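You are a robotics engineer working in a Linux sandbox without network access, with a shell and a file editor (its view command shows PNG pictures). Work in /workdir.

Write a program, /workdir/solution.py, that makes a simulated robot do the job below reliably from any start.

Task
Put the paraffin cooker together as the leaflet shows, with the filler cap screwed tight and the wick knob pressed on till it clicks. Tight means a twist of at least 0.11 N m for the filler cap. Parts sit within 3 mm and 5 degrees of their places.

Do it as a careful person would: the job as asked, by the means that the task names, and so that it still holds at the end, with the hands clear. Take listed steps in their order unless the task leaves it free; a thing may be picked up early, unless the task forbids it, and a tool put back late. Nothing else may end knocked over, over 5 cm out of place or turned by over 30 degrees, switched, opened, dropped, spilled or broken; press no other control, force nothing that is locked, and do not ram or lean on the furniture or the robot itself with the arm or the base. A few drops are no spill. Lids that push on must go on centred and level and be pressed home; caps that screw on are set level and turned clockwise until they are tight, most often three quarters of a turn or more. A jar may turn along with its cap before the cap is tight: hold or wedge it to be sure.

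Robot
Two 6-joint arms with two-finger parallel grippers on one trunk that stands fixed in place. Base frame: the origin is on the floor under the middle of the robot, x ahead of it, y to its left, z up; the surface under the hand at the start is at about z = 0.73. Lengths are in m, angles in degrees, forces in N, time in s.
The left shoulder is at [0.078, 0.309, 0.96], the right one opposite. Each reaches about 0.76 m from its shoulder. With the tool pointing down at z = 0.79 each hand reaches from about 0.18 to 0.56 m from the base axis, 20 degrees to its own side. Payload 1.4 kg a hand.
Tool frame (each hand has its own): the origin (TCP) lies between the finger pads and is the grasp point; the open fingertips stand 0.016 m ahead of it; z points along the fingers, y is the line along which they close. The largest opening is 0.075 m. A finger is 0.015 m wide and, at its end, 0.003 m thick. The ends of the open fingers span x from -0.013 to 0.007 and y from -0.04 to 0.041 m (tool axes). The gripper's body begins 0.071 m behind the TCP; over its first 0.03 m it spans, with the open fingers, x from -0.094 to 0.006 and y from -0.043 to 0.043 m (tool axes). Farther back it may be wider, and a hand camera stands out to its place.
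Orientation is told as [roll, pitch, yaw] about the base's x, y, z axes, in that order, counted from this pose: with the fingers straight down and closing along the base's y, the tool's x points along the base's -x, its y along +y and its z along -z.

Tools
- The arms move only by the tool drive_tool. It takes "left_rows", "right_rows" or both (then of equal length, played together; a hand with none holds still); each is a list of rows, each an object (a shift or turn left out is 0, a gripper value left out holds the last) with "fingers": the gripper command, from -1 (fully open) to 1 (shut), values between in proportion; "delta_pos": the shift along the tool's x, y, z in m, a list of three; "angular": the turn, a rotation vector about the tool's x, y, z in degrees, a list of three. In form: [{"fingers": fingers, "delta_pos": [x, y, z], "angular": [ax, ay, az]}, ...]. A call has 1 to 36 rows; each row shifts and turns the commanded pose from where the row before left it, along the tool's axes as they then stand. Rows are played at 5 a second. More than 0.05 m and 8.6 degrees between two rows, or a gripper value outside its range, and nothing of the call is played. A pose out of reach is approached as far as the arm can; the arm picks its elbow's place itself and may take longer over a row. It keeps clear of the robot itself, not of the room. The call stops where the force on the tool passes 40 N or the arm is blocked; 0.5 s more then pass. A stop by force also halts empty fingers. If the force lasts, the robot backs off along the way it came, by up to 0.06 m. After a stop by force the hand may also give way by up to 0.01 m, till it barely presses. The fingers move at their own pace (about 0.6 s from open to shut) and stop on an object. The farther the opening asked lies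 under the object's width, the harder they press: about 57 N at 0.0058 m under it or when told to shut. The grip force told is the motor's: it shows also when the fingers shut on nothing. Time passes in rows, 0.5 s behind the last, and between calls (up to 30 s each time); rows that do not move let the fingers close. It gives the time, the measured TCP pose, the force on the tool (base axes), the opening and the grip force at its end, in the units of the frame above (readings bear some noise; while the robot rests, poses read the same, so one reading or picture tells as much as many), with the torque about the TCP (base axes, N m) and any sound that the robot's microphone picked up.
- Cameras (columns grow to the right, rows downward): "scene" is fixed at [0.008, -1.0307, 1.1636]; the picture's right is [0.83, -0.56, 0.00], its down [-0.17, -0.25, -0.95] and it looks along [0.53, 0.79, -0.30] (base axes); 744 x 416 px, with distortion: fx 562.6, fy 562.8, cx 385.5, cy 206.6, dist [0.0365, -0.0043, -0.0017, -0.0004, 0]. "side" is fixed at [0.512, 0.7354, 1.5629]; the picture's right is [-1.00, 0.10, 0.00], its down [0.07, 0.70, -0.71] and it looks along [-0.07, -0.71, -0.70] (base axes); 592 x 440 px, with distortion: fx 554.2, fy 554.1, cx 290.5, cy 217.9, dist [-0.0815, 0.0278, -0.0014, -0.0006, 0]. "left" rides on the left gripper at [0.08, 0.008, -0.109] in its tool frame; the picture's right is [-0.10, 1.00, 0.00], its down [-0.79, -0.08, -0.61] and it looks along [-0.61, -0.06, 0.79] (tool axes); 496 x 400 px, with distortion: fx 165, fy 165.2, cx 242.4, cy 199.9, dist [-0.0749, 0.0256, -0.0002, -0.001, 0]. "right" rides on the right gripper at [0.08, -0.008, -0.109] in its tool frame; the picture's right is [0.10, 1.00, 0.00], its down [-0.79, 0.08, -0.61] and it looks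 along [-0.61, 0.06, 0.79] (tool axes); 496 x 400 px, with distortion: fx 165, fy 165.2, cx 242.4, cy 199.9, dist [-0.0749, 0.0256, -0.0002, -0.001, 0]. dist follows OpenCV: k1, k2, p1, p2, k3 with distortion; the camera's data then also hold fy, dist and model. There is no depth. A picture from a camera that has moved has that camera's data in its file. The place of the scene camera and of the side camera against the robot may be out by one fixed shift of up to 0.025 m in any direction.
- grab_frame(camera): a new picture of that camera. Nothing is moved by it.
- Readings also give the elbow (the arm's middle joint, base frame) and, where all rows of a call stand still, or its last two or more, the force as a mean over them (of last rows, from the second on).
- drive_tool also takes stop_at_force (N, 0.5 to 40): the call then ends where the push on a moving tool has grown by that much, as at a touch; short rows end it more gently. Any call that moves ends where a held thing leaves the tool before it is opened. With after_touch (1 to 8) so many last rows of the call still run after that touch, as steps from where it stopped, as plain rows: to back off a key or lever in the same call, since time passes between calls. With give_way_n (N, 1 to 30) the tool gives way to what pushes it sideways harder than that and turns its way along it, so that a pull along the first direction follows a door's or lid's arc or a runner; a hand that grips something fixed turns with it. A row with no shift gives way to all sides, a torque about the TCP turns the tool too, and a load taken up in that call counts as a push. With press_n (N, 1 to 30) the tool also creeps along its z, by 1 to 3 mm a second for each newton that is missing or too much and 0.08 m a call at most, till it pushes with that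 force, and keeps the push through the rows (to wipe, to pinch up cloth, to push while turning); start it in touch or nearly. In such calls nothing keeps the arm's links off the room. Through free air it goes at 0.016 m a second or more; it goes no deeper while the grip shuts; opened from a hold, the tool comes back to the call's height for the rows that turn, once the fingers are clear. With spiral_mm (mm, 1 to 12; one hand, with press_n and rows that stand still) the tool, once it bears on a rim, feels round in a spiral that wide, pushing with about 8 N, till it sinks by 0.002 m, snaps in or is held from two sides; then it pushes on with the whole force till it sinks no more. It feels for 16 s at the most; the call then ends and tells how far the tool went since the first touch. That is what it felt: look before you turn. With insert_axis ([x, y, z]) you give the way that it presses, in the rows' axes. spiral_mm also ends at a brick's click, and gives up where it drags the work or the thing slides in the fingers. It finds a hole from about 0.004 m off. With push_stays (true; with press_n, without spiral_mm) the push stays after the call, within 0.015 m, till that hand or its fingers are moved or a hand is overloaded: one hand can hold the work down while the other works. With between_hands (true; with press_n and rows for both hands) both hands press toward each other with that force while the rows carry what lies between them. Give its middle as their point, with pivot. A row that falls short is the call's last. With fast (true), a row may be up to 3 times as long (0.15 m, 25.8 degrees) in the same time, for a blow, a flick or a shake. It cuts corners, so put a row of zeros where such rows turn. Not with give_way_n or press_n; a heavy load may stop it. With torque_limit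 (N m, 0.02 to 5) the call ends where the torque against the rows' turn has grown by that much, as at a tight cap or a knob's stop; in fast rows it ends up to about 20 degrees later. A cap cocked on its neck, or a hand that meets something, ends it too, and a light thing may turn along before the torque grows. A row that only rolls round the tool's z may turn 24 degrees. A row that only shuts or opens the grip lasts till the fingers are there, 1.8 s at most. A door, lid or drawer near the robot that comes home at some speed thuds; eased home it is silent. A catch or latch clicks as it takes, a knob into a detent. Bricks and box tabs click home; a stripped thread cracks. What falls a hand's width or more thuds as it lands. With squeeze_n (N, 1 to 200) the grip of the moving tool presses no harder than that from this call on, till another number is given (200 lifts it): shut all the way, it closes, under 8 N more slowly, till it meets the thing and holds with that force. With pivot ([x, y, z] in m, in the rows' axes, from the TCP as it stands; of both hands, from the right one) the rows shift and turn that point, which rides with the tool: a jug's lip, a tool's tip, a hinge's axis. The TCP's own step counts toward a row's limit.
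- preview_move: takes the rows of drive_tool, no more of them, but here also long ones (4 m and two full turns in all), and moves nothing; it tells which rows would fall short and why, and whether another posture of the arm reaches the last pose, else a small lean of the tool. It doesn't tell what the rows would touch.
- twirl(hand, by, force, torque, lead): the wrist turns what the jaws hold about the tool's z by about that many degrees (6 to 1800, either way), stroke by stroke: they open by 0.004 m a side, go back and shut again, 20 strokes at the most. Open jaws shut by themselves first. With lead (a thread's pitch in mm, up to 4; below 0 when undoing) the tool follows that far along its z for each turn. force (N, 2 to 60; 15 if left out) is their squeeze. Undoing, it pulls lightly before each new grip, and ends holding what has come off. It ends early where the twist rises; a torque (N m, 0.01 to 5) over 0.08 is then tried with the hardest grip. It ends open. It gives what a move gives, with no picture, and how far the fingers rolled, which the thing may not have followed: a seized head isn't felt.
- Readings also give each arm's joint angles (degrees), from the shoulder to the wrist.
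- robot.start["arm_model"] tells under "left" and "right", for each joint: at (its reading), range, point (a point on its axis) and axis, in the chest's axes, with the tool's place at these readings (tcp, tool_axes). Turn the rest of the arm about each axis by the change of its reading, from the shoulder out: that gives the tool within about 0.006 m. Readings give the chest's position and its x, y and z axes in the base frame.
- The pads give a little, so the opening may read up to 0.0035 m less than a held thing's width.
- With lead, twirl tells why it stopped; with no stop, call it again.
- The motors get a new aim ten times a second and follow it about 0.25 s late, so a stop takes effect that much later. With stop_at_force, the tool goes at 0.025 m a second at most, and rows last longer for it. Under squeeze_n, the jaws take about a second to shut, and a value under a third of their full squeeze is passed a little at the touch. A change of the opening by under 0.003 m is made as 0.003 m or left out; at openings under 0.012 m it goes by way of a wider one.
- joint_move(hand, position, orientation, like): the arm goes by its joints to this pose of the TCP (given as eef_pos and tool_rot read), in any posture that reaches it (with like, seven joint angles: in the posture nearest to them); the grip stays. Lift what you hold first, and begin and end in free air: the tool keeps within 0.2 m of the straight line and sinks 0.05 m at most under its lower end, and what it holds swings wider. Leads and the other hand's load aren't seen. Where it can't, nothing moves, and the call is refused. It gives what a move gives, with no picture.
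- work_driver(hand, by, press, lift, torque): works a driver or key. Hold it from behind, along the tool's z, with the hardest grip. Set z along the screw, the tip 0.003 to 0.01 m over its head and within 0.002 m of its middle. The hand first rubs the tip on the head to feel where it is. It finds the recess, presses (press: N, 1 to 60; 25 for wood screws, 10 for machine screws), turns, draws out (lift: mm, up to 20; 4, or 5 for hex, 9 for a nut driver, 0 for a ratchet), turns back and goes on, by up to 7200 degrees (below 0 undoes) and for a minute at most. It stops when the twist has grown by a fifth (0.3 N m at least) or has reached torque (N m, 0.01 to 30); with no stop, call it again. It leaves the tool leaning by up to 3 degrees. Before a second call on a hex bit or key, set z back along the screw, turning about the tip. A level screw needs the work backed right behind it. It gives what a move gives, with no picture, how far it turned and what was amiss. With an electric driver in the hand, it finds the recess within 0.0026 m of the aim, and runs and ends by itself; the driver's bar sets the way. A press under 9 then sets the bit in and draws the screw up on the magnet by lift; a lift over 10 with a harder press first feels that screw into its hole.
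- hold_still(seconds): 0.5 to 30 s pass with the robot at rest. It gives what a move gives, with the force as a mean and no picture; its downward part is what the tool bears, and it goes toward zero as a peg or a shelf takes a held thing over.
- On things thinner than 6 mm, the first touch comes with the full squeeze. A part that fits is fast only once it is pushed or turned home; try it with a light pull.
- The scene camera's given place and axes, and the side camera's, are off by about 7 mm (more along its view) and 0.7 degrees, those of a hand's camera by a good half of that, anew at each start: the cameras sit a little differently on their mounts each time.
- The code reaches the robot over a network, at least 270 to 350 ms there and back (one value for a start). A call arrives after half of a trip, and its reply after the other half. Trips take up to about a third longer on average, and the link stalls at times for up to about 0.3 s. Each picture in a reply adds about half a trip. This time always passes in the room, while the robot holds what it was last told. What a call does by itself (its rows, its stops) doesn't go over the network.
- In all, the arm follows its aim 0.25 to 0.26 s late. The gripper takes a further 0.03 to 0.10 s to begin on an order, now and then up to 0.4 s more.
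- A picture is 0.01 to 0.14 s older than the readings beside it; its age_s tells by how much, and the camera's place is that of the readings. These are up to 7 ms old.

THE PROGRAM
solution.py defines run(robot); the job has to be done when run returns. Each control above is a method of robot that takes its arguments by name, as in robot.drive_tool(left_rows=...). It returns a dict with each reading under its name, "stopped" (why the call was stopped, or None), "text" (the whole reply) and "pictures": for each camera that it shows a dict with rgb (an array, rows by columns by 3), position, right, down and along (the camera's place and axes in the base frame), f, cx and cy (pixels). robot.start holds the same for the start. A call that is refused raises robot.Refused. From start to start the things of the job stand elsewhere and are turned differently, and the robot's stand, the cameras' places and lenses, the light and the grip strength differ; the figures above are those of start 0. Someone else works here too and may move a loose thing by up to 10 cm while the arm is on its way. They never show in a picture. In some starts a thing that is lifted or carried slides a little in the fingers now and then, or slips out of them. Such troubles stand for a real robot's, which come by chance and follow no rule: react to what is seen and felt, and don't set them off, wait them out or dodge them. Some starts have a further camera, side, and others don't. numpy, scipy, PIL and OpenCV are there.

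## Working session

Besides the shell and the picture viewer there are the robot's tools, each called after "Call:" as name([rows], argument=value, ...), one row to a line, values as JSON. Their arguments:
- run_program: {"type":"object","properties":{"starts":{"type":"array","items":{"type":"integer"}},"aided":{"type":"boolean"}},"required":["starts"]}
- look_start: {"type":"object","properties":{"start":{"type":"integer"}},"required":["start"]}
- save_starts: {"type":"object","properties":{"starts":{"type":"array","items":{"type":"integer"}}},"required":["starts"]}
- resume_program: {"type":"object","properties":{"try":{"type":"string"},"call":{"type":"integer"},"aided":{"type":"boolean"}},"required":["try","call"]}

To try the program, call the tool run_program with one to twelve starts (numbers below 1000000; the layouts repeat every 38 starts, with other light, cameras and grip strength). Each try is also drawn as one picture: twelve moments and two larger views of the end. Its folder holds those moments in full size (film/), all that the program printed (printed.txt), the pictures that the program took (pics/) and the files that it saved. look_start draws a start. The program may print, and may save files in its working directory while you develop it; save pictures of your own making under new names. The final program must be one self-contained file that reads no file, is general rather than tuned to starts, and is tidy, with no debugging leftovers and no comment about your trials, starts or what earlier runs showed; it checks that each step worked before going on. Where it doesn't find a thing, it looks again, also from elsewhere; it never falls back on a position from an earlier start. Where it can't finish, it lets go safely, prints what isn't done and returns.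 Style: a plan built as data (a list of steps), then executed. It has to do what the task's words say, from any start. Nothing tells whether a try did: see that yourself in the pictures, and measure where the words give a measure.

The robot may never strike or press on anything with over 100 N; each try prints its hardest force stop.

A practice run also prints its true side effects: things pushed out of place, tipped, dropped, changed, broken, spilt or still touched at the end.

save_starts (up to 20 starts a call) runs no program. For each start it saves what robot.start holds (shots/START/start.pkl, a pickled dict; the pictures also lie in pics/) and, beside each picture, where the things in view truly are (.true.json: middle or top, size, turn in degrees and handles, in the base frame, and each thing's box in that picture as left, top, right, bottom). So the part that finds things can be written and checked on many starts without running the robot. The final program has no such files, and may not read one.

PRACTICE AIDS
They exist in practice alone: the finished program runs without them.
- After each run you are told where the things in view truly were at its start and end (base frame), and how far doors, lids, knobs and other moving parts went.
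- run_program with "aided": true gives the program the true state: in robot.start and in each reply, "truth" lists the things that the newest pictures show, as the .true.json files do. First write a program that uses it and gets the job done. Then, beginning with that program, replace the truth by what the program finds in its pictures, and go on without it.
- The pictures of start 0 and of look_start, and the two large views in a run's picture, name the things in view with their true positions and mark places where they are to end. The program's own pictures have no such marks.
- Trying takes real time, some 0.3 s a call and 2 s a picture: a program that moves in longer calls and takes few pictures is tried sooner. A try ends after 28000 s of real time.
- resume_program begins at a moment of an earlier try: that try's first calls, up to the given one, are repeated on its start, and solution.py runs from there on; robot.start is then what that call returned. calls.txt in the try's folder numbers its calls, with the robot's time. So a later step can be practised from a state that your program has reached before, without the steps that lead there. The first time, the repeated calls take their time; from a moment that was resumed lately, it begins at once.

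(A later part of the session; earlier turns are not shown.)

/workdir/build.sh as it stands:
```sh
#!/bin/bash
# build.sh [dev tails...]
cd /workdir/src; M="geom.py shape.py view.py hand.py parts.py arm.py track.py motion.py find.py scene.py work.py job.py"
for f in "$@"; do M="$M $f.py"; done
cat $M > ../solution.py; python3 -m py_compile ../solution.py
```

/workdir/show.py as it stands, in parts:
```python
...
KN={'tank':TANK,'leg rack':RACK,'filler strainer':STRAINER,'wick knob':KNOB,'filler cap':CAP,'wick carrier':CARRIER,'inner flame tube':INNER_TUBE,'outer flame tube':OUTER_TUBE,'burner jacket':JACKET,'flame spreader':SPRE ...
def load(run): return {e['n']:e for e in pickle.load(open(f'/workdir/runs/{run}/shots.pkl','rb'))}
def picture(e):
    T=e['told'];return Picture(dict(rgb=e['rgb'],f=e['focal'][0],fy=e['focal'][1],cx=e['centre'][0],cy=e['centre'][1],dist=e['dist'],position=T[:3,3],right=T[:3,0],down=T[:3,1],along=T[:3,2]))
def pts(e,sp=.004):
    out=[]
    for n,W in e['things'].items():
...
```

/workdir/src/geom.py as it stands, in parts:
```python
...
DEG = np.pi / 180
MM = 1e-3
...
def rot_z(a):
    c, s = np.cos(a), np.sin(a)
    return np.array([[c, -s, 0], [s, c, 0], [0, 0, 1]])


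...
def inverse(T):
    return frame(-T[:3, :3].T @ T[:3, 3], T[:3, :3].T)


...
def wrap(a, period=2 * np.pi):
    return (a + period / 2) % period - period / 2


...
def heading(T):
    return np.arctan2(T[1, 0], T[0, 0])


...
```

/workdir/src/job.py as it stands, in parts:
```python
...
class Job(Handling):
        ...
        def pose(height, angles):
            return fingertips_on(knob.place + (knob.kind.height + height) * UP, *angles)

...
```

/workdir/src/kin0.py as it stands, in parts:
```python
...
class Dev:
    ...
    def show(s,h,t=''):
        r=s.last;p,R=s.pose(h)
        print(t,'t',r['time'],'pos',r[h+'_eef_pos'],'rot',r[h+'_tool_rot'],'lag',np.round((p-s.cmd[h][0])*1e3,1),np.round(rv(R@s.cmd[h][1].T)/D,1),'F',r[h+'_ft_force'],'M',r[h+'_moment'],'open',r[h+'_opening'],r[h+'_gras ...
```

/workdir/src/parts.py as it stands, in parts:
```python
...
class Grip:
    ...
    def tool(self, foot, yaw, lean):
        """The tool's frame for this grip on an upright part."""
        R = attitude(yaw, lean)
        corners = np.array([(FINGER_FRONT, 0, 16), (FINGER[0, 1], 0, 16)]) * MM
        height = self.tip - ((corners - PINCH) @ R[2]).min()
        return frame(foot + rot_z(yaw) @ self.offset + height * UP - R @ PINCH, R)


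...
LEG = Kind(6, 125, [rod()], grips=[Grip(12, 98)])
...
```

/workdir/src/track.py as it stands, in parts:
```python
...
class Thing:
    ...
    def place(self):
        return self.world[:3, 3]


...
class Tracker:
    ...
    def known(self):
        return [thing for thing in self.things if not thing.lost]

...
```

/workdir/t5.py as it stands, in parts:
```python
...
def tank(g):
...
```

```bash
cd /workdir; cat > src/devlog.py <<'E'
import pickle, time, sys, traceback
np.set_printoptions(precision=1, suppress=True, linewidth=200)
OUT = open('out.txt', 'w', buffering=1); SHOTS = []; CALLS = [0]; STATE = {'t': 0, 'truth': {}}; T0 = time.time()
def log(*a): print(f'[{CALLS[0]}]', *a, file=OUT)
def _wrap(cls, name, after=None, before=None):
    f = getattr(cls, name)
    def g(self, *a, **k):
        if before: before(self, *a, **k)
        r = f(self, *a, **k)
        if after: after(self, r, *a, **k)
        return r
    setattr(cls, name, g)
class Counted:
    def __init__(s, r): s._r = r; s.start = r.start; s.Refused = r.Refused; s.last = r.start
    def __getattr__(s, n):
        f = getattr(s._r, n)
        def g(*a, **k):
            if n != 'preview_move': flush()
            CALLS[0] += 1; r = f(*a, **k); s.last = r
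            if 'time' in r: STATE['t'] = r['time']
            if r.get('truth') and n == 'grab_frame': STATE['truth'] = r['truth']
            odd = [l for l in r['text'].split('\n') if not (l.startswith(('left_', 'right_', 'chest', 'time')) or 'joints allow' in l)]
            if odd and n != 'grab_frame': log('   SAYS', ' | '.join(odd)[:300])
            return r
        return g
def short(t): return t.name.split()[0][:5] if 'tube' in t.name else t.name.replace('leg ', 'leg').split()[-1][:5]
def _shot(self, shot, hand):
    SHOTS.append(dict(n=CALLS[0], hand=hand.name, shot=shot, fits=[], truth=STATE['truth']))
def flush(final=False):
    job = STATE.get('job')
    if job and SHOTS and 'shot' in SHOTS[-1]:
        e = SHOTS[-1]; sh = e.pop('shot'); p = sh.picture
        e.update(png=cv2.imencode('.png', p.rgb.astype('u1'))[1], focal=p.focal, centre=p.centre, dist=p.dist, told=p.told, cam=sh.camera, reading=sh.reading, opening=sh.arm.opening, eye=sh.arm.eye,
                 things={t.name: t.world for t in job.tracker.known()}, errors=sh.arm.errors.copy())
        if e['fits'] and len(e['fits']) < 20: log('   look', e['n'], e['hand'], ' '.join(e['fits']))
def _meas(self, fit, shot, thing, slack=None):
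    if SHOTS and 'shot' in SHOTS[-1] and fit.count >= 10:
        SHOTS[-1]['fits'].append(f"{short(thing)}{'~' if slack is not None else ''}:{fit.count}/{fit.quality:.2f}/{fit.surprise:.1f}")
_wrap(Scene, 'shoot', after=_shot)
_wrap(Scene, '__init__', after=lambda s, r, *a: STATE.update(job=s))
_wrap(Tracker, 'measure', after=_meas)
def rel(job, part, at=None):
    T = inverse(job.tank.world) @ part.world
    return f"{(T[:3,3]-(0 if at is None else at))/MM} tilt {T[:2,2]/DEG} yaw {heading(T)/DEG:.0f}"
def true_of(t):
    c = [x for x in STATE['truth'] if x['name'] == {'tank': 'cooker tank'}.get(t.name, 'cooker leg' if t.kind is LEG else t.name)]
    return min(c, key=lambda x: np.linalg.norm(t.place[:2] - x['centre'][:2])) if c and t.pose is not None else None
def errs(job, *things):
    o = []
    for t in things or job.tracker.known():
        x = true_of(t)
        if x: o.append(f"{short(t)}{np.round(np.r_[t.place[:2] - x['centre'][:2], t.place[2] - x['foot_top_z'][0]] / MM).astype(int).tolist()}".replace(' ', '') + (f"/{wrap(heading(t.world) / DEG - x['yaw'] - 90, 90):.0f}" if t.kind.keyed else '') + (f"T{x['tilt']}" if x['tilt'] else ''))
    return ' '.join(o)
def feel(h): return f"lag {h.lag / MM} F {h.force} Mz {h.moment[2]:.2f} open {h.opening / MM:.1f}"
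def held(h): return (rel(STATE['job'], h.held) if h.held and STATE['job'].tank.pose is not None else f'z {h.tool[2, 3] / MM - 730:.1f}') + ' ' + feel(h)
def stamp(): return f"t {STATE['t']:.0f} real {time.time() - T0:.0f}"
def arms(job): return ' | '.join(f"{h.errors[:6] / DEG} {h.errors[6:9] / MM} {h.errors[9:12] / DEG} {h.errors[16:19] / MM}" for h in job.hands)
_wrap(Scene, 'take_stock', after=lambda s, r: log('STOCK', stamp(), errs(s), 'missing', [t.name for t in s.tracker.things if t.lost], '\n   ', arms(s)))
_wrap(Scene, 'look_for', before=lambda s, t: log('LOOK FOR', t.name), after=lambda s, r, t: log('found', t.place, errs(s, t)))
_wrap(Job, 'carry_out', before=lambda s, step: log('==', step.action, step.name, stamp()))
_wrap(Handling, 'take', before=lambda s, p, w: log(' take', p.name, w.hand.name, f'lean {w.lean / DEG:.0f} yaw {w.yaw / DEG:.0f} cost {w.cost:.1f}'),
      after=lambda s, r, p, w: log(' taken', p.pose[:3, 3] / MM, feel(w.hand), errs(s, p)))
_wrap(Handling, 'set_down', before=lambda s, h, seat: log(' set_down', seat.base and seat.base.name, seat.at / MM))
_wrap(Handling, 'let_go', before=lambda s, h, seat: log(' let_go', held(h)))
_wrap(Handling, 'drag', before=lambda s, p, seat: log(' drag', p.name, p.place), after=lambda s, r, p, seat: log(' dragged', p.place, errs(s, p)))
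_wrap(Handling, 'bring_nearer', before=lambda s, p, seat: log(' bring_nearer', p.name))
_wrap(Hand, 'lower', after=lambda h, r, T: log('   lower', r, held(h)))
_wrap(Hand, 'touch_down', after=lambda h, r, *a: log('   touch', held(h)))
_wrap(Hand, 'feel_round', after=lambda h, r: log('   felt', held(h)))
def _put(s, r, part, step):
    flush(); x = true_of(part); k = true_of(s.tank)
    if x and k: log(' TRUE', part.name, np.round(rot_z(-(k['yaw'] + 90) * DEG)[:2, :2] @ np.subtract(x['centre'][:2], k['centre'][:2]) / MM), round(x['foot_top_z'][0] / MM - 730), 'tilt', x['tilt'], 'yaw', x['yaw'] - k['yaw'], errs(s, s.tank))
_wrap(Job, 'put_in', after=_put)
_wrap(Job, 'click', after=_put)
_wrap(Job, 'screw', after=_put)
_print = print
def print(*a, **k):
    if 'file' not in k: log('PRINT', *a)
    _print(*a, **k)
def dump():
    flush(); pickle.dump(SHOTS, open('shots.pkl', 'wb'))
_run = run
def run(robot):
    try:
        _run(Counted(robot))
    except Exception:
        log(traceback.format_exc()); _print(traceback.format_exc()[-600:])
    log('END', stamp()); dump()
E
python3 - <<'E'
s=open('/workdir/show.py').read()
s=s.replace("def load(run): return {e['n']:e for e in pickle.load(open(f'/workdir/runs/{run}/shots.pkl','rb'))}",
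"""def load(run):
    S={e['n']:e for e in pickle.load(open(f'/workdir/runs/{run}/shots.pkl','rb'))}
    for e in S.values():
        if 'png' in e: e['rgb']=cv2.imdecode(e['png'],1)
    return S""")
open('/workdir/show.py','w').write(s)
E
./build.sh devlog && echo ok
```

```text
ok
```

Call:
run_program(starts=[6,8,2], aided=true)

```text
start 6: the program ran to its end; ended at 790 s after 342 calls; force stops 0; side effects: none; picture: runs/009_start6/film.png
truly, at the start (base frame, m): cooker tank middle [0.307, -0.109, 0.773], turned -89.0 degrees; wick carrier middle [0.208, 0.122, 0.749], turned 18.0 degrees; inner flame tube middle [0.234, -0.394, 0.772], turned -102.0 degrees; outer flame tube middle [0.238, -0.32, 0.772], turned -180.0 degrees; burner jacket middle [0.199, -0.528, 0.777], turned -10.0 degrees; flame spreader middle [0.33, -0.507, 0.744], turned -33.0 degrees; filler strainer middle [0.247, 0.033, 0.746], turned 97.0 degrees; cooker leg middle [0.31, 0.285, 0.798], turned -90.0 degrees; cooker leg middle [0.355, 0.285, 0.798], turned -90.0 degrees; cooker leg middle [0.4, 0.285, 0.798], turned -90.0 degrees; cooker leg middle [0.445, 0.285, 0.798], turned -90.0 degrees; cooker top middle [0.392, 0.129, 0.744], turned -91.0 degrees; pot stand middle [0.411, -0.336, 0.745], turned -86.0 degrees; filler cap middle [0.395, 0.326, 0.741], turned 91.0 degrees; wick knob middle [0.251, 0.211, 0.739], turned -80.0 degrees; candle pack middle [0.372, 0.398, 0.748], turned 0.0 degrees
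truly, at the end (base frame, m): cooker tank middle [0.327, -0.089, 0.773], turned -98.0 degrees; wick carrier middle [0.208, 0.122, 0.749], turned 18.0 degrees; inner flame tube middle [0.234, -0.394, 0.772], turned -102.0 degrees; outer flame tube middle [0.238, -0.32, 0.772], turned -180.0 degrees; burner jacket middle [0.199, -0.528, 0.777], turned -10.0 degrees; flame spreader middle [0.33, -0.507, 0.744], turned -33.0 degrees; filler strainer middle [0.338, -0.012, 0.802], turned 55.0 degrees; cooker leg middle [0.31, 0.285, 0.798], turned -90.0 degrees; cooker leg middle [0.355, 0.285, 0.798], turned -90.0 degrees; cooker leg middle [0.4, 0.285, 0.798], turned -90.0 degrees; cooker leg middle [0.445, 0.285, 0.798], turned -90.0 degrees; cooker top middle [0.392, 0.129, 0.744], turned -91.0 degrees; pot stand middle [0.411, -0.336, 0.745], turned -86.0 degrees; filler cap middle [0.338, -0.012, 0.811], turned -63.0 degrees; wick knob middle [0.251, -0.078, 0.81], turned -27.0 degrees; blue mailer right inner wall middle [0.257, 0.485, 0.731], turned to 0.0 degrees (shut 90.0, open 0.0)
truly, parts that move: blue mailer right inner wall turns from 90 (shut) to 0 (open) degrees: 0 at the start, 0 to 0 on the way, 0 at the end
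screw filler cap: the left hand was stopped on its way; trying again
screw filler cap: the left hand was stopped on its way; trying again
screw filler cap: the tank is not where it was; trying again
screw filler cap: the right fingers missed their hold on the tank; trying again
screw filler cap: the right fingers missed their hold on the tank; trying again
Stopped: the right fingers missed their hold on the tank. Not done: screw filler cap, put in wick carrier, put in inner flame tube, put in outer flame tube, put in burner jacket, put in flame spreader, put in leg 1, put in leg 2, put in leg 3, put in leg 4, put in cooker top, put in pot stand

start 8: the program ran to its end; ended at 631 s after 286 calls; force stops 0; side effects: none; picture: runs/009_start8/film.png
truly, at the start (base frame, m): cooker tank middle [0.444, -0.038, 0.773], turned -94.0 degrees; wick carrier middle [0.321, 0.352, 0.749], turned -71.0 degrees; inner flame tube middle [0.317, -0.335, 0.772], turned 22.0 degrees; outer flame tube middle [0.329, -0.231, 0.772], turned 28.0 degrees; burner jacket middle [0.529, -0.472, 0.777], turned -168.0 degrees; flame spreader middle [0.42, -0.458, 0.744], turned -5.0 degrees; filler strainer middle [0.313, 0.228, 0.746], turned 20.0 degrees; cooker leg middle [0.459, 0.335, 0.798], turned -90.0 degrees; cooker leg middle [0.504, 0.335, 0.798], turned -90.0 degrees; cooker leg middle [0.549, 0.335, 0.798], turned -90.0 degrees; cooker leg middle [0.594, 0.335, 0.798], turned -90.0 degrees; cooker top middle [0.531, 0.189, 0.744], turned -88.0 degrees; pot stand middle [0.507, -0.289, 0.745], turned -87.0 degrees; filler cap middle [0.536, 0.384, 0.741], turned -157.0 degrees; wick knob middle [0.398, 0.336, 0.739], turned -6.0 degrees;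 blue mailer right front ear middle [0.324, 0.603, 0.731], turned to -0.0 degrees (shut 90.0, open 0.0)
truly, at the end (base frame, m): cooker tank middle [0.429, -0.018, 0.773], turned -83.0 degrees; wick carrier middle [0.321, 0.352, 0.749], turned -71.0 degrees; inner flame tube middle [0.317, -0.335, 0.772], turned 22.0 degrees; outer flame tube middle [0.329, -0.231, 0.772], turned 28.0 degrees; burner jacket middle [0.529, -0.472, 0.777], turned -168.0 degrees; flame spreader middle [0.42, -0.458, 0.744], turned -5.0 degrees; filler strainer middle [0.419, 0.058, 0.802], turned 31.0 degrees; cooker leg middle [0.459, 0.335, 0.798], turned -90.0 degrees; cooker leg middle [0.504, 0.335, 0.798], turned -90.0 degrees; cooker leg middle [0.549, 0.335, 0.798], turned -90.0 degrees; cooker leg middle [0.594, 0.335, 0.798], turned -90.0 degrees; cooker top middle [0.531, 0.189, 0.744], turned -88.0 degrees; pot stand middle [0.507, -0.289, 0.745], turned -87.0 degrees; filler cap middle [0.419, 0.058, 0.81], turned 61.0 degrees; wick knob middle [0.353, -0.028, 0.81], turned -27.0 degrees; blue mailer right front ear middle [0.324, 0.603, 0.731], turned to -0.0 degrees (shut 90.0, open 0.0)
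truly, parts that move: blue mailer right front ear turns from 90 (shut) to 0 (open) degrees: -0 at the start, -0 to -0 on the way, -0 at the end; blue mailer right inner wall turns from 90 (shut) to 0 (open) degrees: 0 at the start, 0 to 0 on the way, 0 at the end
screw filler cap: the left hand was stopped on its way; trying again
screw filler cap: the tank is not where it was; trying again
screw filler cap: the right fingers missed their hold on the tank; trying again
screw filler cap: the right fingers missed their hold on the tank; trying again
screw filler cap: the right fingers missed their hold on the tank; trying again
Stopped: the right fingers missed their hold on the tank. Not done: screw filler cap, put in wick carrier, put in inner flame tube, put in outer flame tube, put in burner jacket, put in flame spreader, put in leg 1, put in leg 2, put in leg 3, put in leg 4, put in cooker top, put in pot stand

start 2: the program ran to its end; ended at 1406 s after 698 calls; force stops 0; side effects: none; picture: runs/009_start2/film.png
truly, at the start (base frame, m): cooker tank middle [0.421, -0.006, 0.773], turned -87.0 degrees; wick carrier middle [0.311, 0.181, 0.749], turned 94.0 degrees; inner flame tube middle [0.259, -0.189, 0.772], turned -84.0 degrees; outer flame tube middle [0.263, -0.062, 0.772], turned 161.0 degrees; burner jacket middle [0.463, -0.379, 0.777], turned 177.0 degrees; flame spreader middle [0.323, -0.333, 0.744], turned -140.0 degrees; filler strainer middle [0.28, 0.235, 0.746], turned 80.0 degrees; cooker leg middle [0.41, 0.385, 0.798], turned -90.0 degrees; cooker leg middle [0.455, 0.385, 0.798], turned -90.0 degrees; cooker leg middle [0.5, 0.385, 0.798], turned -90.0 degrees; cooker leg middle [0.545, 0.385, 0.798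], turned -90.0 degrees; cooker top middle [0.456, 0.225, 0.744], turned -91.0 degrees; pot stand middle [0.492, -0.217, 0.745], turned -90.0 degrees; filler cap middle [0.613, 0.421, 0.741], turned -100.0 degrees; wick knob middle [0.339, 0.447, 0.739], turned -74.0 degrees; candle pack middle [0.472, 0.498, 0.748], turned 0.0 degrees
truly, at the end (base frame, m): cooker tank middle [0.407, 0.026, 0.773], turned -83.0 degrees; wick carrier middle [0.311, 0.181, 0.749], turned 94.0 degrees; inner flame tube middle [0.259, -0.189, 0.772], turned -84.0 degrees; outer flame tube middle [0.268, -0.042, 0.772], turned 162.0 degrees; burner jacket middle [0.463, -0.379, 0.777], turned 177.0 degrees; flame spreader middle [0.323, -0.333, 0.744], turned -140.0 degrees; filler strainer middle [0.397, 0.102, 0.802], turned 108.0 degrees; cooker leg middle [0.41, 0.385, 0.798], turned -90.0 degrees; cooker leg middle [0.455, 0.385, 0.798], turned -90.0 degrees; cooker leg middle [0.5, 0.385, 0.798], turned -90.0 degrees; cooker leg middle [0.545, 0.385, 0.798], turned -90.0 degrees; cooker top middle [0.46, 0.236, 0.744], turned -92.0 degrees; pot stand middle [0.492, -0.217, 0.745], turned -90.0 degrees; filler cap middle [0.397, 0.103, 0.81], turned -155.0 degrees; wick knob middle [0.33, 0.017, 0.81], turned -142.0 degrees; blue mailer right inner wall middle [0.357, 0.585, 0.731], turned to 0.0 degrees (shut 90.0, open 0.0)
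truly, parts that move: blue mailer right inner wall turns from 90 (shut) to 0 (open) degrees: 0 at the start, 0 to 0 on the way, 0 at the end
put in wick knob: the wick knob does not go into its place; trying again
screw filler cap: the left hand was stopped on its way; trying again
screw filler cap: the left hand was stopped on its way; trying again
screw filler cap: the left hand was stopped on its way; trying again
screw filler cap: the left hand was stopped on its way; trying again
screw filler cap: the left hand was stopped on its way; trying again
Stopped: the left hand was stopped on its way. Not done: screw filler cap, put in wick carrier, put in inner flame tube, put in outer flame tube, put in burner jacket, put in flame spreader, put in leg 1, put in leg 2, put in leg 3, put in leg 4, put in cooker top, put in pot stand
```

```bash
cd /workdir; cut -c1-230 runs/009_start6/out.txt | head -130
```

```text
[30] STOCK t 54 real 190 tank[-2,-3,0]/-1 strai[0,-2,0] knob[3,-1,0] cap[4,-3,0] carri[2,-1,0] inner[-8,-3,0] outer[-6,-3,0] jacke[-9,-3,0] sprea[-8,-4,0] leg1[4,-3,0] leg2[4,-4,0] leg3[4,-4,0] leg4[4,-5,0] top[1,-4,0]/1 stand[-6,
    [-0.7  0.9  0.7  0.6  0.9  0.1] [9.2 0.4 0.2] [-0.1 -1.3 -0.5] [0.  0.3 5.3] | [-0.5  1.   0.4  2.9 -0.5 -3.5] [ 7.2  2.6 -1.8] [ 0.1 -1.3 -0.2] [-3.8  2.  -9. ]
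[30] == put in filler strainer t 54 real 190
[30]  take filler strainer right lean 10 yaw 90 cost 2.2
[33]    look 33 right strai:76/0.57/0.7 strai~:74/0.58/0.2 tank:245/0.60/1.4 carri:51/0.70/0.2 top:109/0.69/1.0
[35]    lower True z 40.9 lag [0.2 0.1 1.2] F [ 0.1 -0.6  0. ] Mz 0.00 open 42.0
[36]    look 36 right strai:83/0.44/1.6 strai~:85/0.43/0.3 tank:237/0.60/1.4 carri:28/0.59/0.6 top:108/0.68/1.0
[39]  taken [ 4.6  0.2 39.9] lag [-0.4  0.1 -1.4] F [-0.7  0.2 -0.9] Mz -0.04 open 22.1 strai[-1,-2,10]
[39]  set_down tank [ 0.  76.9  0. ]
[41]    look 41 right tank:489/0.69/2.5 tank~:488/0.69/0.5 strai:63/0.65/2.5 strai~:63/0.66/0.7 carri:95/0.73/0.6
[43]    lower True [-0.4 77.3 84.4] tilt [0.3 0.1] yaw -45 lag [-0.2  0.4  0.8] F [-0.8  0.3 -0.1] Mz 0.02 open 22.1
[44]    look 44 right tank:492/0.68/0.8 tank~:492/0.68/0.4 strai:62/0.65/0.8 strai~:63/0.65/0.4 carri:94/0.74/0.2
[46]    SAYS stopped in row 16 (right hand): the force on the tool changed by as much as was asked; the commanded pose now lies on the row's line, as far along as the tool got
[46]    touch [-0.7 77.  55.7] tilt [0.3 0.3] yaw -45 lag [0. 0. 0.] F [-1.6 -1.2  1.2] Mz -0.03 open 22.1
[46]  let_go [-0.7 77.  55.7] tilt [0.3 0.3] yaw -45 lag [0. 0. 0.] F [-1.6 -1.2  1.2] Mz -0.03 open 22.1
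[50]    look 50 right tank:468/0.68/0.9 tank~:469/0.68/0.6 carri:98/0.74/1.0 top:52/0.56/0.3
[50]  TRUE filler strainer [ 0. 76.] 56 tilt 0 yaw 141.0 tank[-2,-3,0]/-1
[50] == put in wick knob t 121 real 274
[50]  take wick knob left lean 0 yaw 300 cost 2.9
[54]    look 54 left knob:51/0.66/1.9 knob~:51/0.67/1.9 cap:28/0.57/3.5 carri:58/0.73/1.9 top:52/0.56/1.5
[56]    lower True z 21.0 lag [ 0.2 -1.2  0.9] F [-0.2  0.8  0.9] Mz 0.01 open 47.9
[57]    look 57 left knob:60/0.46/1.5 knob~:60/0.46/1.6 cap:16/0.44/1.0 carri:39/0.71/1.4 top:46/0.52/0.7
[60]  taken [-1.2  0.1 20.9] lag [ 0.2 -0.1 -0. ] F [ 0.6 -0.8 -1.2] Mz 0.00 open 27.4 knob[3,-2,12]
[60]  set_down tank [-76.9   0.    0. ]
[62]    look 62 left tank:212/0.62/0.7 tank~:213/0.62/0.6 knob:30/0.59/0.8 knob~:29/0.67/1.3 carri:92/0.73/1.3 outer:133/0.68/1.5
[64]    lower True [-75.7  -0.3  91.7] tilt [-0.  0.] yaw 60 lag [ 1.  -0.2  0.5] F [-1.1  0.   0.4] Mz 0.02 open 27.4
[65]    look 65 left tank:212/0.63/3.7 tank~:208/0.63/0.5 knob:30/0.56/1.4 knob~:30/0.64/1.1 carri:82/0.73/0.5 outer:135/0.68/2.8
[67]    touch [-75.3  -0.   67.7] tilt [-0.5 -0.2] yaw 60 lag [ 1.4 -0.1  0.7] F [0.1 0.3 0.1] Mz 0.02 open 27.4
[67]  let_go [-75.3  -0.   67.7] tilt [-0.5 -0.2] yaw 60 lag [ 1.4 -0.1  0.7] F [0.1 0.3 0.1] Mz 0.02 open 27.4
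[72]    look 72 left tank:239/0.64/0.9 tank~:239/0.64/0.7 carri:92/0.73/1.0 outer:133/0.68/2.0
[72]  TRUE wick knob [-77.  -1.] 72 tilt 0 yaw 69.0 tank[-3,-3,0]/-1
[72] == click wick knob t 164 real 344
[74]    look 74 left tank:445/0.64/1.7 tank~:445/0.64/0.8
[77]    SAYS stopped in row 6 (left hand): the force on the tool changed by as much as was asked; the commanded pose now lies on the row's line, as far along as the tool got
[77]    touch z 108.5 lag [0. 0. 0.] F [-0.8  1.6  2. ] Mz 0.02 open 0.0
[81]    SAYS heard: snap
[82]  TRUE wick knob [-77.  -1.] 72 tilt 0 yaw 69.0 tank[-3,-3,0]/-1
[82] == put in filler cap t 186 real 372
[82]  take filler cap left lean 10 yaw 75 cost 4.7
[86]    look 86 left cap:47/0.53/1.7 cap~:47/0.53/0.9 top:25/0.62/3.0
[88]    lower True z 22.4 lag [ 0.3 -0.5  0.3] F [ 0.2 -0.6 -0.1] Mz -0.01 open 52.1
[89]    look 89 left cap:49/0.54/0.7 cap~:49/0.54/0.8 top:20/0.50/0.5
[92]  taken [ 1.4 -0.1 22. ] lag [-0.   0.  -1.4] F [ 1.6 -0.5 -0.8] Mz -0.02 open 32.2 cap[5,-3,10]
[92]  set_down tank [ 0.  76.9  0. ]
[95]    look 95 left tank:247/0.62/1.0 tank~:247/0.62/0.7 cap:38/0.70/1.0 cap~:38/0.73/0.7 top:56/0.70/1.3
[97]    lower True [ 1.5 77.  94.6] tilt [-0.2 -0. ] yaw -150 lag [1.2 0.1 1.3] F [0.4 0.6 0.6] Mz 0.01 open 32.2
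[98]    look 98 left tank:237/0.65/1.6 tank~:235/0.65/0.5 cap:38/0.70/0.7 cap~:38/0.72/0.8 top:55/0.70/0.8
[100]    touch [ 0.9 77.2 72.4] tilt [-0.1 -0.1] yaw -150 lag [0.9 0.3 2.9] F [ 0.6 -2.   6.7] Mz -0.05 open 32.2
[100]  let_go [ 0.9 77.2 72.4] tilt [-0.1 -0.1] yaw -150 lag [0.9 0.3 2.9] F [ 0.6 -2.   6.7] Mz -0.05 open 32.2
[104]    look 104 left tank:259/0.66/2.3 tank~:259/0.66/0.6 top:56/0.69/1.7
[104]  TRUE filler cap [ 0. 77.] 75 tilt 0 yaw 30.0 tank[-2,-2,0]/-1
[104] == screw filler cap t 235 real 455
[108]    look 108 right tank:312/0.62/1.2 tank~:317/0.61/1.9
[110]    lower True z 76.0 lag [0.5 0.5 0.9] F [0.3 0.5 0. ] Mz 0.04 open 32.2
[114]    look 114 left tank:426/0.63/1.3 tank~:426/0.63/1.1 carri:82/0.73/0.8 top:103/0.66/1.3
[116]    lower True z 99.9 lag [0.4 0.4 1.2] F [ 0.4 -0.2  0.1] Mz -0.02 open 46.2
[122]    look 122 left tank:415/0.60/1.9 tank~:415/0.60/0.6 carri:78/0.73/0.8 top:97/0.68/1.5
[129]    look 129 left tank:409/0.60/1.1 tank~:409/0.59/0.5 carri:77/0.73/1.1 top:95/0.67/1.1
[136]    look 136 left tank:410/0.61/2.0 tank~:410/0.61/0.6 carri:76/0.73/0.4 top:98/0.67/0.8
[143]    look 143 left tank:411/0.61/1.5 tank~:412/0.61/0.9 carri:73/0.73/0.5 top:98/0.67/0.8
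[150]    look 150 left tank:402/0.62/1.0 tank~:402/0.62/0.5 carri:73/0.72/0.4 top:97/0.68/0.6
[154]    SAYS stopped in row 16 (left hand): the torque grew by the amount asked; the commanded pose is now the measured one
[158]    look 158 left tank:410/0.61/2.9 tank~:410/0.61/1.3 carri:74/0.72/1.6 top:98/0.67/0.9
[165]    look 165 left tank:410/0.52/3.7 tank~:408/0.62/1.5 carri:68/0.72/1.2 top:99/0.68/1.1
[172]    look 172 left tank:397/0.36/2.6 tank~:399/0.64/1.1 carri:63/0.71/0.9 top:100/0.68/0.8
[175]    SAYS stopped in row 3 (left hand): the torque grew by the amount asked; the commanded pose is now the measured one
[179]    look 179 left tank:387/0.63/1.6 tank~:387/0.63/1.2 carri:57/0.72/0.8 top:103/0.67/0.6
[184]    SAYS stopped in row 6 (left hand): the held thing left the tool; the commanded pose is now the measured one
[184] PRINT screw filler cap: the left hand was stopped on its way; trying again
[192]    look 192 right tank:321/0.45/2.1 tank~:329/0.60/1.4
[194]    lower True z 75.1 lag [-0.  -0.3  0.1] F [1.2 0.3 1.1] Mz -0.01 open 33.0
[198]    look 198 left tank:423/0.64/1.4 tank~:423/0.65/0.9 carri:58/0.73/0.9 top:109/0.66/1.1
[200]    lower True z 100.2 lag [-0.1  0.   1.3] F [ 1.5 -1.5  0.2] Mz -0.02 open 46.5
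[202]    SAYS stopped in row 12 (left hand): the torque grew by the amount asked; the commanded pose is now the measured one
[206]    look 206 left tank:410/0.63/4.0 tank~:407/0.64/1.0 carri:51/0.72/0.7 top:103/0.67/0.6
[209]    SAYS stopped in row 4 (left hand): the torque grew by the amount asked; the commanded pose is now the measured one
[213]    look 213 left tank:387/0.64/0.9 tank~:387/0.64/0.5 carri:46/0.70/1.5 top:106/0.68/1.5
[220]    look 220 left tank:401/0.63/4.2 tank~:402/0.64/1.4 carri:43/0.69/1.3 top:107/0.67/1.1
[223]    SAYS stopped in row 4 (left hand): the torque grew by the amount asked; the commanded pose is now the measured one
[227]    look 227 left tank:392/0.64/1.8 tank~:392/0.64/1.0 carri:39/0.68/1.2 top:108/0.66/1.0
[230]    SAYS stopped in row 4 (left hand): the torque grew by the amount asked; the commanded pose is now the measured one
[234]    look 234 left tank:399/0.65/3.4 tank~:399/0.65/0.7 carri:40/0.71/1.3 top:108/0.67/0.9
[241]    look 241 left tank:391/0.64/2.3 tank~:391/0.64/0.5 carri:39/0.70/0.2 top:107/0.65/0.6
[244]    SAYS stopped in row 4 (left hand): the torque grew by the amount asked; the commanded pose is now the measured one
[248]    look 248 left tank:389/0.65/1.7 tank~:389/0.64/0.9 carri:36/0.70/0.8 top:108/0.67/0.7
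[255]    look 255 left tank:393/0.63/3.9 tank~:394/0.63/0.8 carri:32/0.67/0.5 top:109/0.65/0.6
[258]    SAYS stopped in row 4 (left hand): the torque grew by the amount asked; the commanded pose is now the measured one
[262]    look 262 left tank:391/0.65/1.0 tank~:391/0.65/0.3 carri:29/0.67/0.6 top:110/0.67/0.4
[267]    SAYS stopped in row 6 (left hand): the held thing left the tool; the commanded pose is now the measured one
[267] PRINT screw filler cap: the left hand was stopped on its way; trying again
[275] PRINT screw filler cap: the tank is not where it was; trying again
[275] LOOK FOR tank
[275]    look 275 right tank:300/0.61/5.2 tank~:300/0.62/1.1
[284] found [ 0.3 -0.1  0.7] tank[-3,-2,0]/-1
[284]    look 284 left tank:310/0.68/0.8 tank:374/0.67/1.0 tank:309/0.63/1.2
[287]    look 287 left tank:345/0.55/2.3 tank~:337/0.53/1.8 top:16/0.73/0.3
[289]    lower True z 73.4 lag [-0.  -0.3  0.6] F [ 0.1 -0.3  0.1] Mz 0.01 open 33.6
[293]    look 293 right tank:400/0.67/1.4 tank~:399/0.67/1.3
[295]    lower True z 97.8 lag [-0.2 -0.3  0.3] F [-1.2 -1.6  0.4] Mz 0.03 open 45.9
[296] PRINT screw filler cap: the right fingers missed their hold on the tank; trying again
[306]    look 306 left tank:335/0.55/0.6 tank~:333/0.55/1.1 top:18/0.73/0.8
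[308]    lower True z 73.4 lag [-0.4 -0.   0.6] F [-0.8 -0.5  0.6] Mz -0.02 open 33.3
[312]    look 312 right tank:403/0.65/0.5 tank~:403/0.65/0.4
[314]    lower True z 97.9 lag [-0.2 -0.7  0.4] F [-0.1 -0.3  1.2] Mz -0.01 open 45.9
[315] PRINT screw filler cap: the right fingers missed their hold on the tank; trying again
[325]    look 325 left tank:338/0.56/0.6 tank~:335/0.56/0.9 top:18/0.73/0.6
[327]    lower True z 73.8 lag [-0.5  0.1  0.9] F [ 0.2 -0.7  0.3] Mz 0.03 open 33.0
[331]    look 331 right tank:404/0.65/0.7 tank~:405/0.65/0.5
[333]    lower True z 97.7 lag [-0.1  0.1  0.2] F [-0.2 -0.2 -0.1] Mz 0.00 open 45.6
[334] PRINT Stopped: the right fingers missed their hold on the tank. Not done: screw filler cap, put in wick carrier, put in inner flame tube, put in outer flame tube, put in burner jacket, put in flame spreader, put in leg 1, pu
[342] END t 790 real 1693
```

```bash
cd /workdir; cat > capinfo.py <<'E'
import pickle,sys
for run in sys.argv[1:]:
    S=pickle.load(open(f'/workdir/runs/{run}/shots.pkl','rb'));o=[]
    for e in S:
        T={t['name']:t for t in e['truth']} if e['truth'] else {}
        c,k=T.get('filler cap'),T.get('cooker tank')
        if c and k and c['foot_top_z'][0]>.79 and c['foot_top_z'][0]<.807: o.append(f"{e['n']}:{(c['yaw']-k['yaw']+180)%360-180:.0f}/{c['foot_top_z'][0]*1000-730:.0f}/k{k['yaw']:.0f},{k['centre'][0]*1000:.0f},{k['centre'][1]*1000:.0f}")
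    print(run,' '.join(o))
E
python3 capinfo.py 009_start6 009_start8 009_start2; grep -n "screw filler" runs/009_start8/out.txt | head -1; cut -c1-200 runs/009_start8/out.txt | sed -n '1,3p;49,75p'
```

```text
009_start6 104:30/75/k-89,307,-108 108:30/75/k-89,307,-108 114:30/75/k-89,308,-107 122:-101/74/k-89,308,-107 129:131/73/k-89,308,-107 136:3/72/k-90,309,-106 143:-127/71/k-90,309,-106 150:106/70/k-91,309,-106 158:37/69/k-92,310,-105 165:29/69/k-95,311,-102 172:29/69/k-96,314,-100 179:30/69/k-96,314,-100 192:33/69/k-97,318,-97 198:33/69/k-97,318,-97 206:33/69/k-98,319,-96 213:31/69/k-98,320,-95 220:30/69/k-99,321,-95 227:31/69/k-98,322,-95 234:31/69/k-99,322,-94 241:29/69/k-99,323,-93 248:30/69/k-99,324,-93 255:30/69/k-100,325,-92 262:30/69/k-99,325,-93 275:35/69/k-99,327,-89 278:35/69/k-99,327,-89 282:35/69/k-99,327,-89 284:35/69/k-99,327,-89 287:35/69/k-99,327,-89 293:35/69/k-99,327,-89 306:35/69/k-99,327,-89 312:35/69/k-99,327,-89 325:35/69/k-99,327,-89 331:35/69/k-98,327,-89
009_start8 105:141/75/k-94,444,-38 109:141/75/k-94,444,-38 115:142/75/k-95,443,-37 123:22/74/k-95,443,-36 130:-98/73/k-95,443,-36 137:142/72/k-95,443,-36 144:92/72/k-95,443,-36 151:13/71/k-95,443,-36 158:-106/70/k-94,443,-36 165:148/69/k-94,443,-36 172:144/69/k-95,443,-36 179:144/69/k-100,446,-41 186:144/69/k-100,446,-41 199:144/69/k-82,429,-18 202:144/69/k-82,429,-18 206:144/69/k-82,429,-18 208:144/69/k-82,429,-18 211:144/69/k-82,429,-18 217:143/69/k-82,429,-18 230:143/69/k-82,429,-18 236:143/69/k-82,429,-18 250:143/69/k-82,429,-18 256:144/69/k-83,429,-18 269:144/69/k-83,429,-18 275:144/69/k-83,429,-18
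009_start2 159:-72/75/k-86,421,-5 163:-72/75/k-86,421,-5 169:-73/75/k-86,421,-5 177:167/74/k-86,420,-5 184:47/73/k-86,420,-5 191:-72/72/k-86,420,-5 198:168/71/k-85,419,-4 205:48/70/k-84,419,-4 212:-66/69/k-84,418,-4 219:-70/69/k-84,418,-4 226:-72/69/k-84,419,-5 233:-72/69/k-85,421,-6 240:-72/69/k-85,421,-7 253:-72/69/k-80,411,7 259:-72/69/k-81,411,9 267:-70/69/k-82,411,9 274:-70/69/k-83,412,8 281:-71/69/k-84,414,6 288:-69/69/k-84,414,6 295:-71/69/k-84,415,5 302:-72/69/k-84,415,5 309:-71/69/k-85,416,3 316:-71/69/k-85,416,2 323:-71/69/k-85,417,1 330:-72/69/k-86,418,0 342:-71/69/k-81,408,13 348:-72/69/k-81,408,13 356:-70/69/k-82,409,13 363:-71/69/k-83,410,12 370:-71/69/k-83,411,11 377:-72/69/k-83,412,10 384:-70/69/k-84,412,9 391:-72/69/k-84,414,8 398:-71/69/k-85,414,7 405:-71/69/k-85,415,6 412:-72/69/k-85,415,5 419:-71/69/k-85,416,5 431:-71/69/k-81,408,16 437:-71/69/k-81,408,16 445:-72/69/k-82,409,16 452:-70/69/k-83,410,15 459:-71/69/k-83,410,15 466:-71/69/k-83,411,14 473:-69/69/k-84,411,13 480:-71/69/k-84,412,12 487:-70/69/k-84,412,12 494:-71/69/k-84,413,10 501:-71/69/k-84,414,10 508:-72/69/k-85,414,9 521:-71/69/k-81,407,21 527:-72/69/k-81,407,21 535:-71/69/k-82,407,21 542:-71/69/k-83,408,20 549:-71/69/k-83,409,19 556:-72/69/k-83,409,18 563:-72/69/k-83,410,18 570:-70/69/k-84,411,17 577:-72/69/k-84,411,16 584:-72/69/k-85,413,14 591:-70/69/k-85,413,14 598:-71/69/k-86,414,12 611:-71/69/k-81,405,24 617:-71/69/k-82,405,25 625:-72/69/k-83,406,24 632:-70/69/k-84,407,23 639:-71/69/k-85,408,22 646:-71/69/k-85,409,21 653:-71/69/k-85,410,19 660:-71/69/k-86,411,18 667:-72/69/k-87,413,16 674:-71/69/k-87,413,15 681:-71/69/k-88,414,14 688:-70/69/k-88,415,13
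53:[105] == screw filler cap t 219 real 427
[30] STOCK t 53 real 184 tank[-5,4,0]/-0 strai[-5,4,0] knob[-5,5,0] cap[-4,7,0] carri[-5,5,0] inner[-3,2,0] outer[-3,2,0] jacke[-1,2,0] sprea[-2,2,0] leg1[-6,6,0] leg2[-6,6,0] leg3[-6,6,0] leg4[-6,7,0
    [ 0.5  0.1  0.  -3.2 -0.6 -5.3] [-20.6   4.6   0.1] [ 0.3 -0.8  0.3] [ 2.   1.7 -2.2] | [-0.2  1.7  0.3  0.2  0.8 -0.5] [-0.1  1.   1. ] [ 0.1 -1.6  0. ] [-0.7 -0.2  3.2]
[30] == put in filler strainer t 53 real 184
[101]    touch [ 0.6 76.9 73. ] tilt [-0.   0.2] yaw -150 lag [0.6 0.  3.4] F [ 1.2 -1.5  5.3] Mz 0.04 open 32.4
[101]  let_go [ 0.6 76.9 73. ] tilt [-0.   0.2] yaw -150 lag [0.6 0.  3.4] F [ 1.2 -1.5  5.3] Mz 0.04 open 32.4
[105]    look 105 left tank:250/0.63/2.0 tank~:250/0.64/0.5 top:61/0.71/2.4
[105]  TRUE filler cap [ 1. 77.] 75 tilt 0 yaw 141.0 tank[-3,5,0]/0
[105] == screw filler cap t 219 real 427
[109]    look 109 right tank:258/0.60/3.1 tank~:259/0.60/2.0 stand:117/0.48/1.7
[111]    lower True z 73.9 lag [-1.6  0.1 -0.8] F [-0.8 -0.4  1.8] Mz 0.05 open 33.1
[115]    look 115 left tank:409/0.64/2.0 tank~:409/0.64/1.5 top:119/0.65/1.0
[117]    lower True z 100.0 lag [0.2 0.3 1.2] F [-1.   0.9  0.4] Mz -0.04 open 45.4
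[123]    look 123 left tank:414/0.63/2.4 tank~:415/0.63/0.9 top:117/0.67/1.7
[130]    look 130 left tank:407/0.62/0.8 tank~:407/0.62/0.7 top:117/0.66/0.2
[137]    look 137 left tank:411/0.62/0.8 tank~:411/0.62/0.7 top:117/0.67/0.5
[140]    SAYS stopped in row 12 (left hand): the torque grew by the amount asked; the commanded pose is now the measured one
[144]    look 144 left tank:411/0.62/1.3 tank~:413/0.62/0.9 top:117/0.66/1.1
[147]    SAYS stopped in row 18 (left hand): the torque grew by the amount asked; the commanded pose is now the measured one
[151]    look 151 left tank:405/0.63/1.2 tank~:409/0.63/1.1 top:117/0.67/1.0
[158]    look 158 left tank:415/0.62/0.7 tank~:415/0.62/0.5 top:117/0.66/0.5
[161]    SAYS stopped in row 23 (left hand): the torque grew by the amount asked; the commanded pose is now the measured one
[165]    look 165 left tank:413/0.62/1.0 tank~:413/0.62/0.6 top:116/0.67/0.7
[168]    SAYS stopped in row 4 (left hand): the torque grew by the amount asked; the commanded pose is now the measured one
[172]    look 172 left tank:399/0.62/1.6 tank~:399/0.62/0.5 top:115/0.68/0.4
[179]    look 179 left tank:407/0.32/4.4 tank~:390/0.63/2.0 top:117/0.68/1.0
[182]    SAYS stopped in row 3 (left hand): the torque grew by the amount asked; the commanded pose is now the measured one
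[186]    look 186 left tank:410/0.62/0.8 tank~:410/0.62/0.7 top:121/0.66/0.4
[191]    SAYS stopped in row 8 (left hand): the held thing left the tool; the commanded pose is now the measured one
[191] PRINT screw filler cap: the left hand was stopped on its way; trying again
[199] PRINT screw filler cap: the tank is not where it was; trying again
```

```bash
cd /workdir; cut -c1-200 runs/009_start2/out.txt | sed -n '1,2p;18,80p'
```

```text
[30] STOCK t 55 real 178 tank[-3,0,0]/-0 strai[-1,1,0] knob[-1,2,0] cap[2,0,0] carri[-2,0,0] inner[-4,1,0] outer[-3,1,0] jacke[-3,-2,0] sprea[-3,0,0] leg1[-3,0,0] leg2[-3,0,0] leg3[-3,0,0] leg4[-3,0,0
    [-0.  -0.2  0.4 -0.7  0.2 -1.8] [-3.9  1.3 -0.4] [ 0.1 -0.7 -0. ] [ 4.6  1.5 -7.6] | [-0.4  1.   0.2  0.9  0.8  0.5] [-0.1 -0.6  0.8] [-0.1 -1.1 -0.1] [-2.9  1.7 -7.3]
[52] == put in wick knob t 123 real 262
[52]  take wick knob left lean 20 yaw 30 cost 2.5
[55]    look 55 left knob:49/0.68/1.4 knob~:49/0.69/1.4 top:74/0.62/0.8
[57]    lower True z 21.7 lag [ 0.1 -0.4  0.2] F [-0.5 -0.1  0.5] Mz -0.01 open 48.4
[58]    look 58 left knob:56/0.62/1.6 knob~:56/0.64/1.2 top:66/0.60/1.2
[61]  taken [ 4.   0.  20.2] lag [-0.7  0.1 -0.8] F [ 0.5 -0.3 -0.9] Mz 0.00 open 28.1 knob[-2,2,11]
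[61]  set_down tank [-76.9   0.    0. ]
[63]    look 63 left tank:244/0.67/0.7 tank~:244/0.66/0.6 knob:30/0.64/0.7 knob~:31/0.66/0.8 carri:111/0.74/0.8 inner:26/0.76/1.6 outer:188/0.73/2.2
[65]    lower True [-77.5   0.4  91.2] tilt [0.  0.3] yaw -30 lag [-0.5  0.4  0.2] F [-0.1 -0.2  0. ] Mz 0.01 open 28.1
[66]    look 66 left tank:241/0.63/0.6 tank~:241/0.64/0.6 knob:31/0.60/0.5 knob~:30/0.64/0.7 carri:112/0.73/1.1 inner:24/0.75/0.9 outer:197/0.72/1.5
[68]    SAYS stopped in row 7 (left hand): the force on the tool changed by as much as was asked; the commanded pose now lies on the row's line, as far along as the tool got
[69]    SAYS stopped in row 5 (left hand): the force on the tool changed by as much as was asked; the commanded pose now lies on the row's line, as far along as the tool got
[69]    touch [-76.5   0.4  84.3] tilt [-0.1  0.2] yaw -30 lag [0. 0. 0.] F [0.  0.3 1.3] Mz -0.04 open 28.1
[71]    lower True [-76.1  -1.2  93. ] tilt [-0.3 -0.2] yaw -30 lag [ 0.4 -0.6  1. ] F [-1.3  2.5 -1.1] Mz -0.05 open 28.1
[72]    look 72 left tank:245/0.64/1.1 tank~:245/0.64/0.6 knob:30/0.70/0.4 knob~:31/0.70/0.4 carri:111/0.73/0.9 inner:24/0.75/1.1 outer:188/0.72/0.9
[74]    SAYS stopped in row 6 (left hand): the force on the tool changed by as much as was asked; the commanded pose now lies on the row's line, as far along as the tool got
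[75]    SAYS stopped in row 5 (left hand): the force on the tool changed by as much as was asked; the commanded pose now lies on the row's line, as far along as the tool got
[75]    touch [-76.9   0.3  84.2] tilt [-0.  -0.1] yaw -30 lag [0. 0. 0.] F [0.5 1.1 2. ] Mz -0.04 open 28.1
[76]    SAYS the left tool went since the first touch: [0.0, -0.0004, -0.0002]
[76]    felt [-76.4   0.5  83.1] tilt [-1.2  0.1] yaw -30 lag [0. 0. 0.] F [-1.2  0.8  8.8] Mz -0.04 open 28.1
[77]    SAYS stopped in row 5 (left hand): the force on the tool changed by as much as was asked; the commanded pose now lies on the row's line, as far along as the tool got
[77]    touch [-76.    0.3  83.8] tilt [-1.5  0.2] yaw -30 lag [0. 0. 0.] F [-0.4 -0.5  1.6] Mz -0.02 open 28.1
[80]    lower True [-76.1  -0.9  93.1] tilt [-0.2  0.5] yaw -30 lag [ 0.4 -0.3  1. ] F [-0.7  0.3 -0.1] Mz 0.02 open 28.1
[81]    look 81 left tank:238/0.65/2.7 tank~:239/0.65/0.6 knob:30/0.65/0.4 knob~:30/0.64/0.4 carri:111/0.74/1.9 inner:28/0.70/5.0 outer:200/0.70/3.8
[83]    SAYS stopped in row 7 (left hand): the force on the tool changed by as much as was asked; the commanded pose now lies on the row's line, as far along as the tool got
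[84]    SAYS stopped in row 4 (left hand): the force on the tool changed by as much as was asked; the commanded pose now lies on the row's line, as far along as the tool got
[84]    touch [-76.9  -0.1  83.7] tilt [-0.1  0.2] yaw -30 lag [0. 0. 0.] F [-0.6 -0.4  1.6] Mz 0.00 open 28.1
[85]    SAYS the left tool went since the first touch: [0.0, -0.0005, -0.0001]
[85]    felt [-77.   -0.3  82.5] tilt [-0.9  0.1] yaw -30 lag [0. 0. 0.] F [-1.1  0.6  8.7] Mz 0.02 open 28.1
[86]    SAYS stopped in row 4 (left hand): the force on the tool changed by as much as was asked; the commanded pose now lies on the row's line, as far along as the tool got
[86]    touch [-76.5  -0.4  83.7] tilt [-1.1  0.1] yaw -30 lag [0. 0. 0.] F [-0.2  0.3  1.1] Mz 0.03 open 28.1
[89] PRINT put in wick knob: the wick knob does not go into its place; trying again
[89]  set_down None [280.  30.   0.]
[91]    look 91 left knob:30/0.67/0.5 knob~:30/0.67/0.5 tank:271/0.68/2.2
[93]    lower True [-136.3   42.1    6.5] tilt [0.  0.1] yaw -123 lag [ 0.3 -0.2  1.1] F [-0.3 -1.  -0.4] Mz -0.03 open 28.1
[94]    look 94 left knob:30/0.68/0.4 knob~:30/0.69/0.4 tank:262/0.67/1.1 outer:10/0.68/0.1
[96]    touch [-136.9   42.1   -3.7] tilt [0.3 0.2] yaw -123 lag [-0.1 -0.3  1.2] F [-0.7  0.6  3.7] Mz -0.01 open 28.1
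[96]  let_go [-136.9   42.1   -3.7] tilt [0.3 0.2] yaw -123 lag [-0.1 -0.3  1.2] F [-0.7  0.6  3.7] Mz -0.01 open 28.1
[99]  take wick knob left lean 35 yaw 300 cost 2.7
[102]    look 102 left knob:52/0.69/2.0 knob~:52/0.69/1.9 tank:176/0.66/2.1 carri:20/0.67/1.3 outer:61/0.75/0.4 top:27/0.54/0.9
[104]    lower True z 20.6 lag [ 0.2  0.2 -0.4] F [ 0.1 -0.2  1.5] Mz -0.01 open 48.0
[105]    look 105 left knob:56/0.65/1.6 knob~:56/0.66/0.9 tank:71/0.67/0.7 carri:40/0.65/1.5 outer:32/0.77/0.6 top:24/0.58/1.1
[108]  taken [ 8.6 -0.  19.3] lag [-0.2  0.  -1.4] F [ 0.7  0.3 -1.7] Mz 0.00 open 28.9 knob[-2,-1,10]
[108]  set_down tank [-76.9   0.    0. ]
[110]    look 110 left tank:326/0.68/0.9 tank~:327/0.68/0.7 knob:37/0.71/1.1 knob~:34/0.73/0.7 carri:32/0.68/1.0 inner:36/0.73/0.9 outer:204/0.72/1.3 top:106/0.68/0.7
[112]    lower True [-77.6  -0.   91.7] tilt [-0.1 -0.1] yaw -75 lag [-0.6 -0.1  0.6] F [-0.2 -0.3  0.5] Mz -0.01 open 28.9
[113]    look 113 left tank:328/0.67/1.0 tank~:328/0.66/0.5 knob:37/0.70/0.6 knob~:34/0.71/0.7 carri:34/0.66/0.6 inner:35/0.72/1.3 outer:211/0.72/1.4 top:105/0.68/0.6
[115]    touch [-74.9  -0.1  71.2] tilt [-0.5 -0.1] yaw -75 lag [ 1.9 -0.   4.1] F [-1.5  1.9  6.8] Mz 0.01 open 28.9
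[115]  let_go [-74.9  -0.1  71.2] tilt [-0.5 -0.1] yaw -75 lag [ 1.9 -0.   4.1] F [-1.5  1.9  6.8] Mz 0.01 open 28.9
[119]    look 119 left tank:360/0.69/1.1 tank~:360/0.69/1.0 carri:26/0.67/0.8 inner:33/0.72/1.0 outer:196/0.72/1.1 top:105/0.68/0.6
[119]  TRUE wick knob [-77.  -1.] 72 tilt 0 yaw -59.0 tank[-3,-1,0]/0
[119] == click wick knob t 270 real 530
[121]    look 121 left tank:332/0.71/2.3 tank~:333/0.71/0.8 inner:78/0.72/1.0 outer:175/0.74/1.6 top:58/0.64/0.3
[124]    SAYS stopped in row 5 (left hand): the force on the tool changed by as much as was asked; the commanded pose now lies on the row's line, as far along as the tool got
[124]    touch z 108.9 lag [0. 0. 0.] F [-0.5  0.8  2.6] Mz 0.00 open 0.0
[128]    SAYS heard: snap
[129]  TRUE wick knob [-77.  -1.] 72 tilt 0 yaw -59.0 tank[-3,0,0]/0
[129] == put in filler cap t 290 real 552
[129]  take filler cap left lean 28 yaw 0 cost 3.1
[132]    look 132 left cap:59/0.71/1.8 cap~:59/0.71/1.1
[134]    lower True z 22.2 lag [ 0.3 -0.3 -0.1] F [ 0.1 -0.6  0.5] Mz -0.01 open 51.9
[135]    look 135 left cap:66/0.66/1.4 cap~:66/0.66/0.7
[139]  taken [ 7.1  0.  20.4] lag [0.3 0.1 1.8] F [ 3.6  1.2 -1.4] Mz 0.02 open 32.4 cap[2,1,14]
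```

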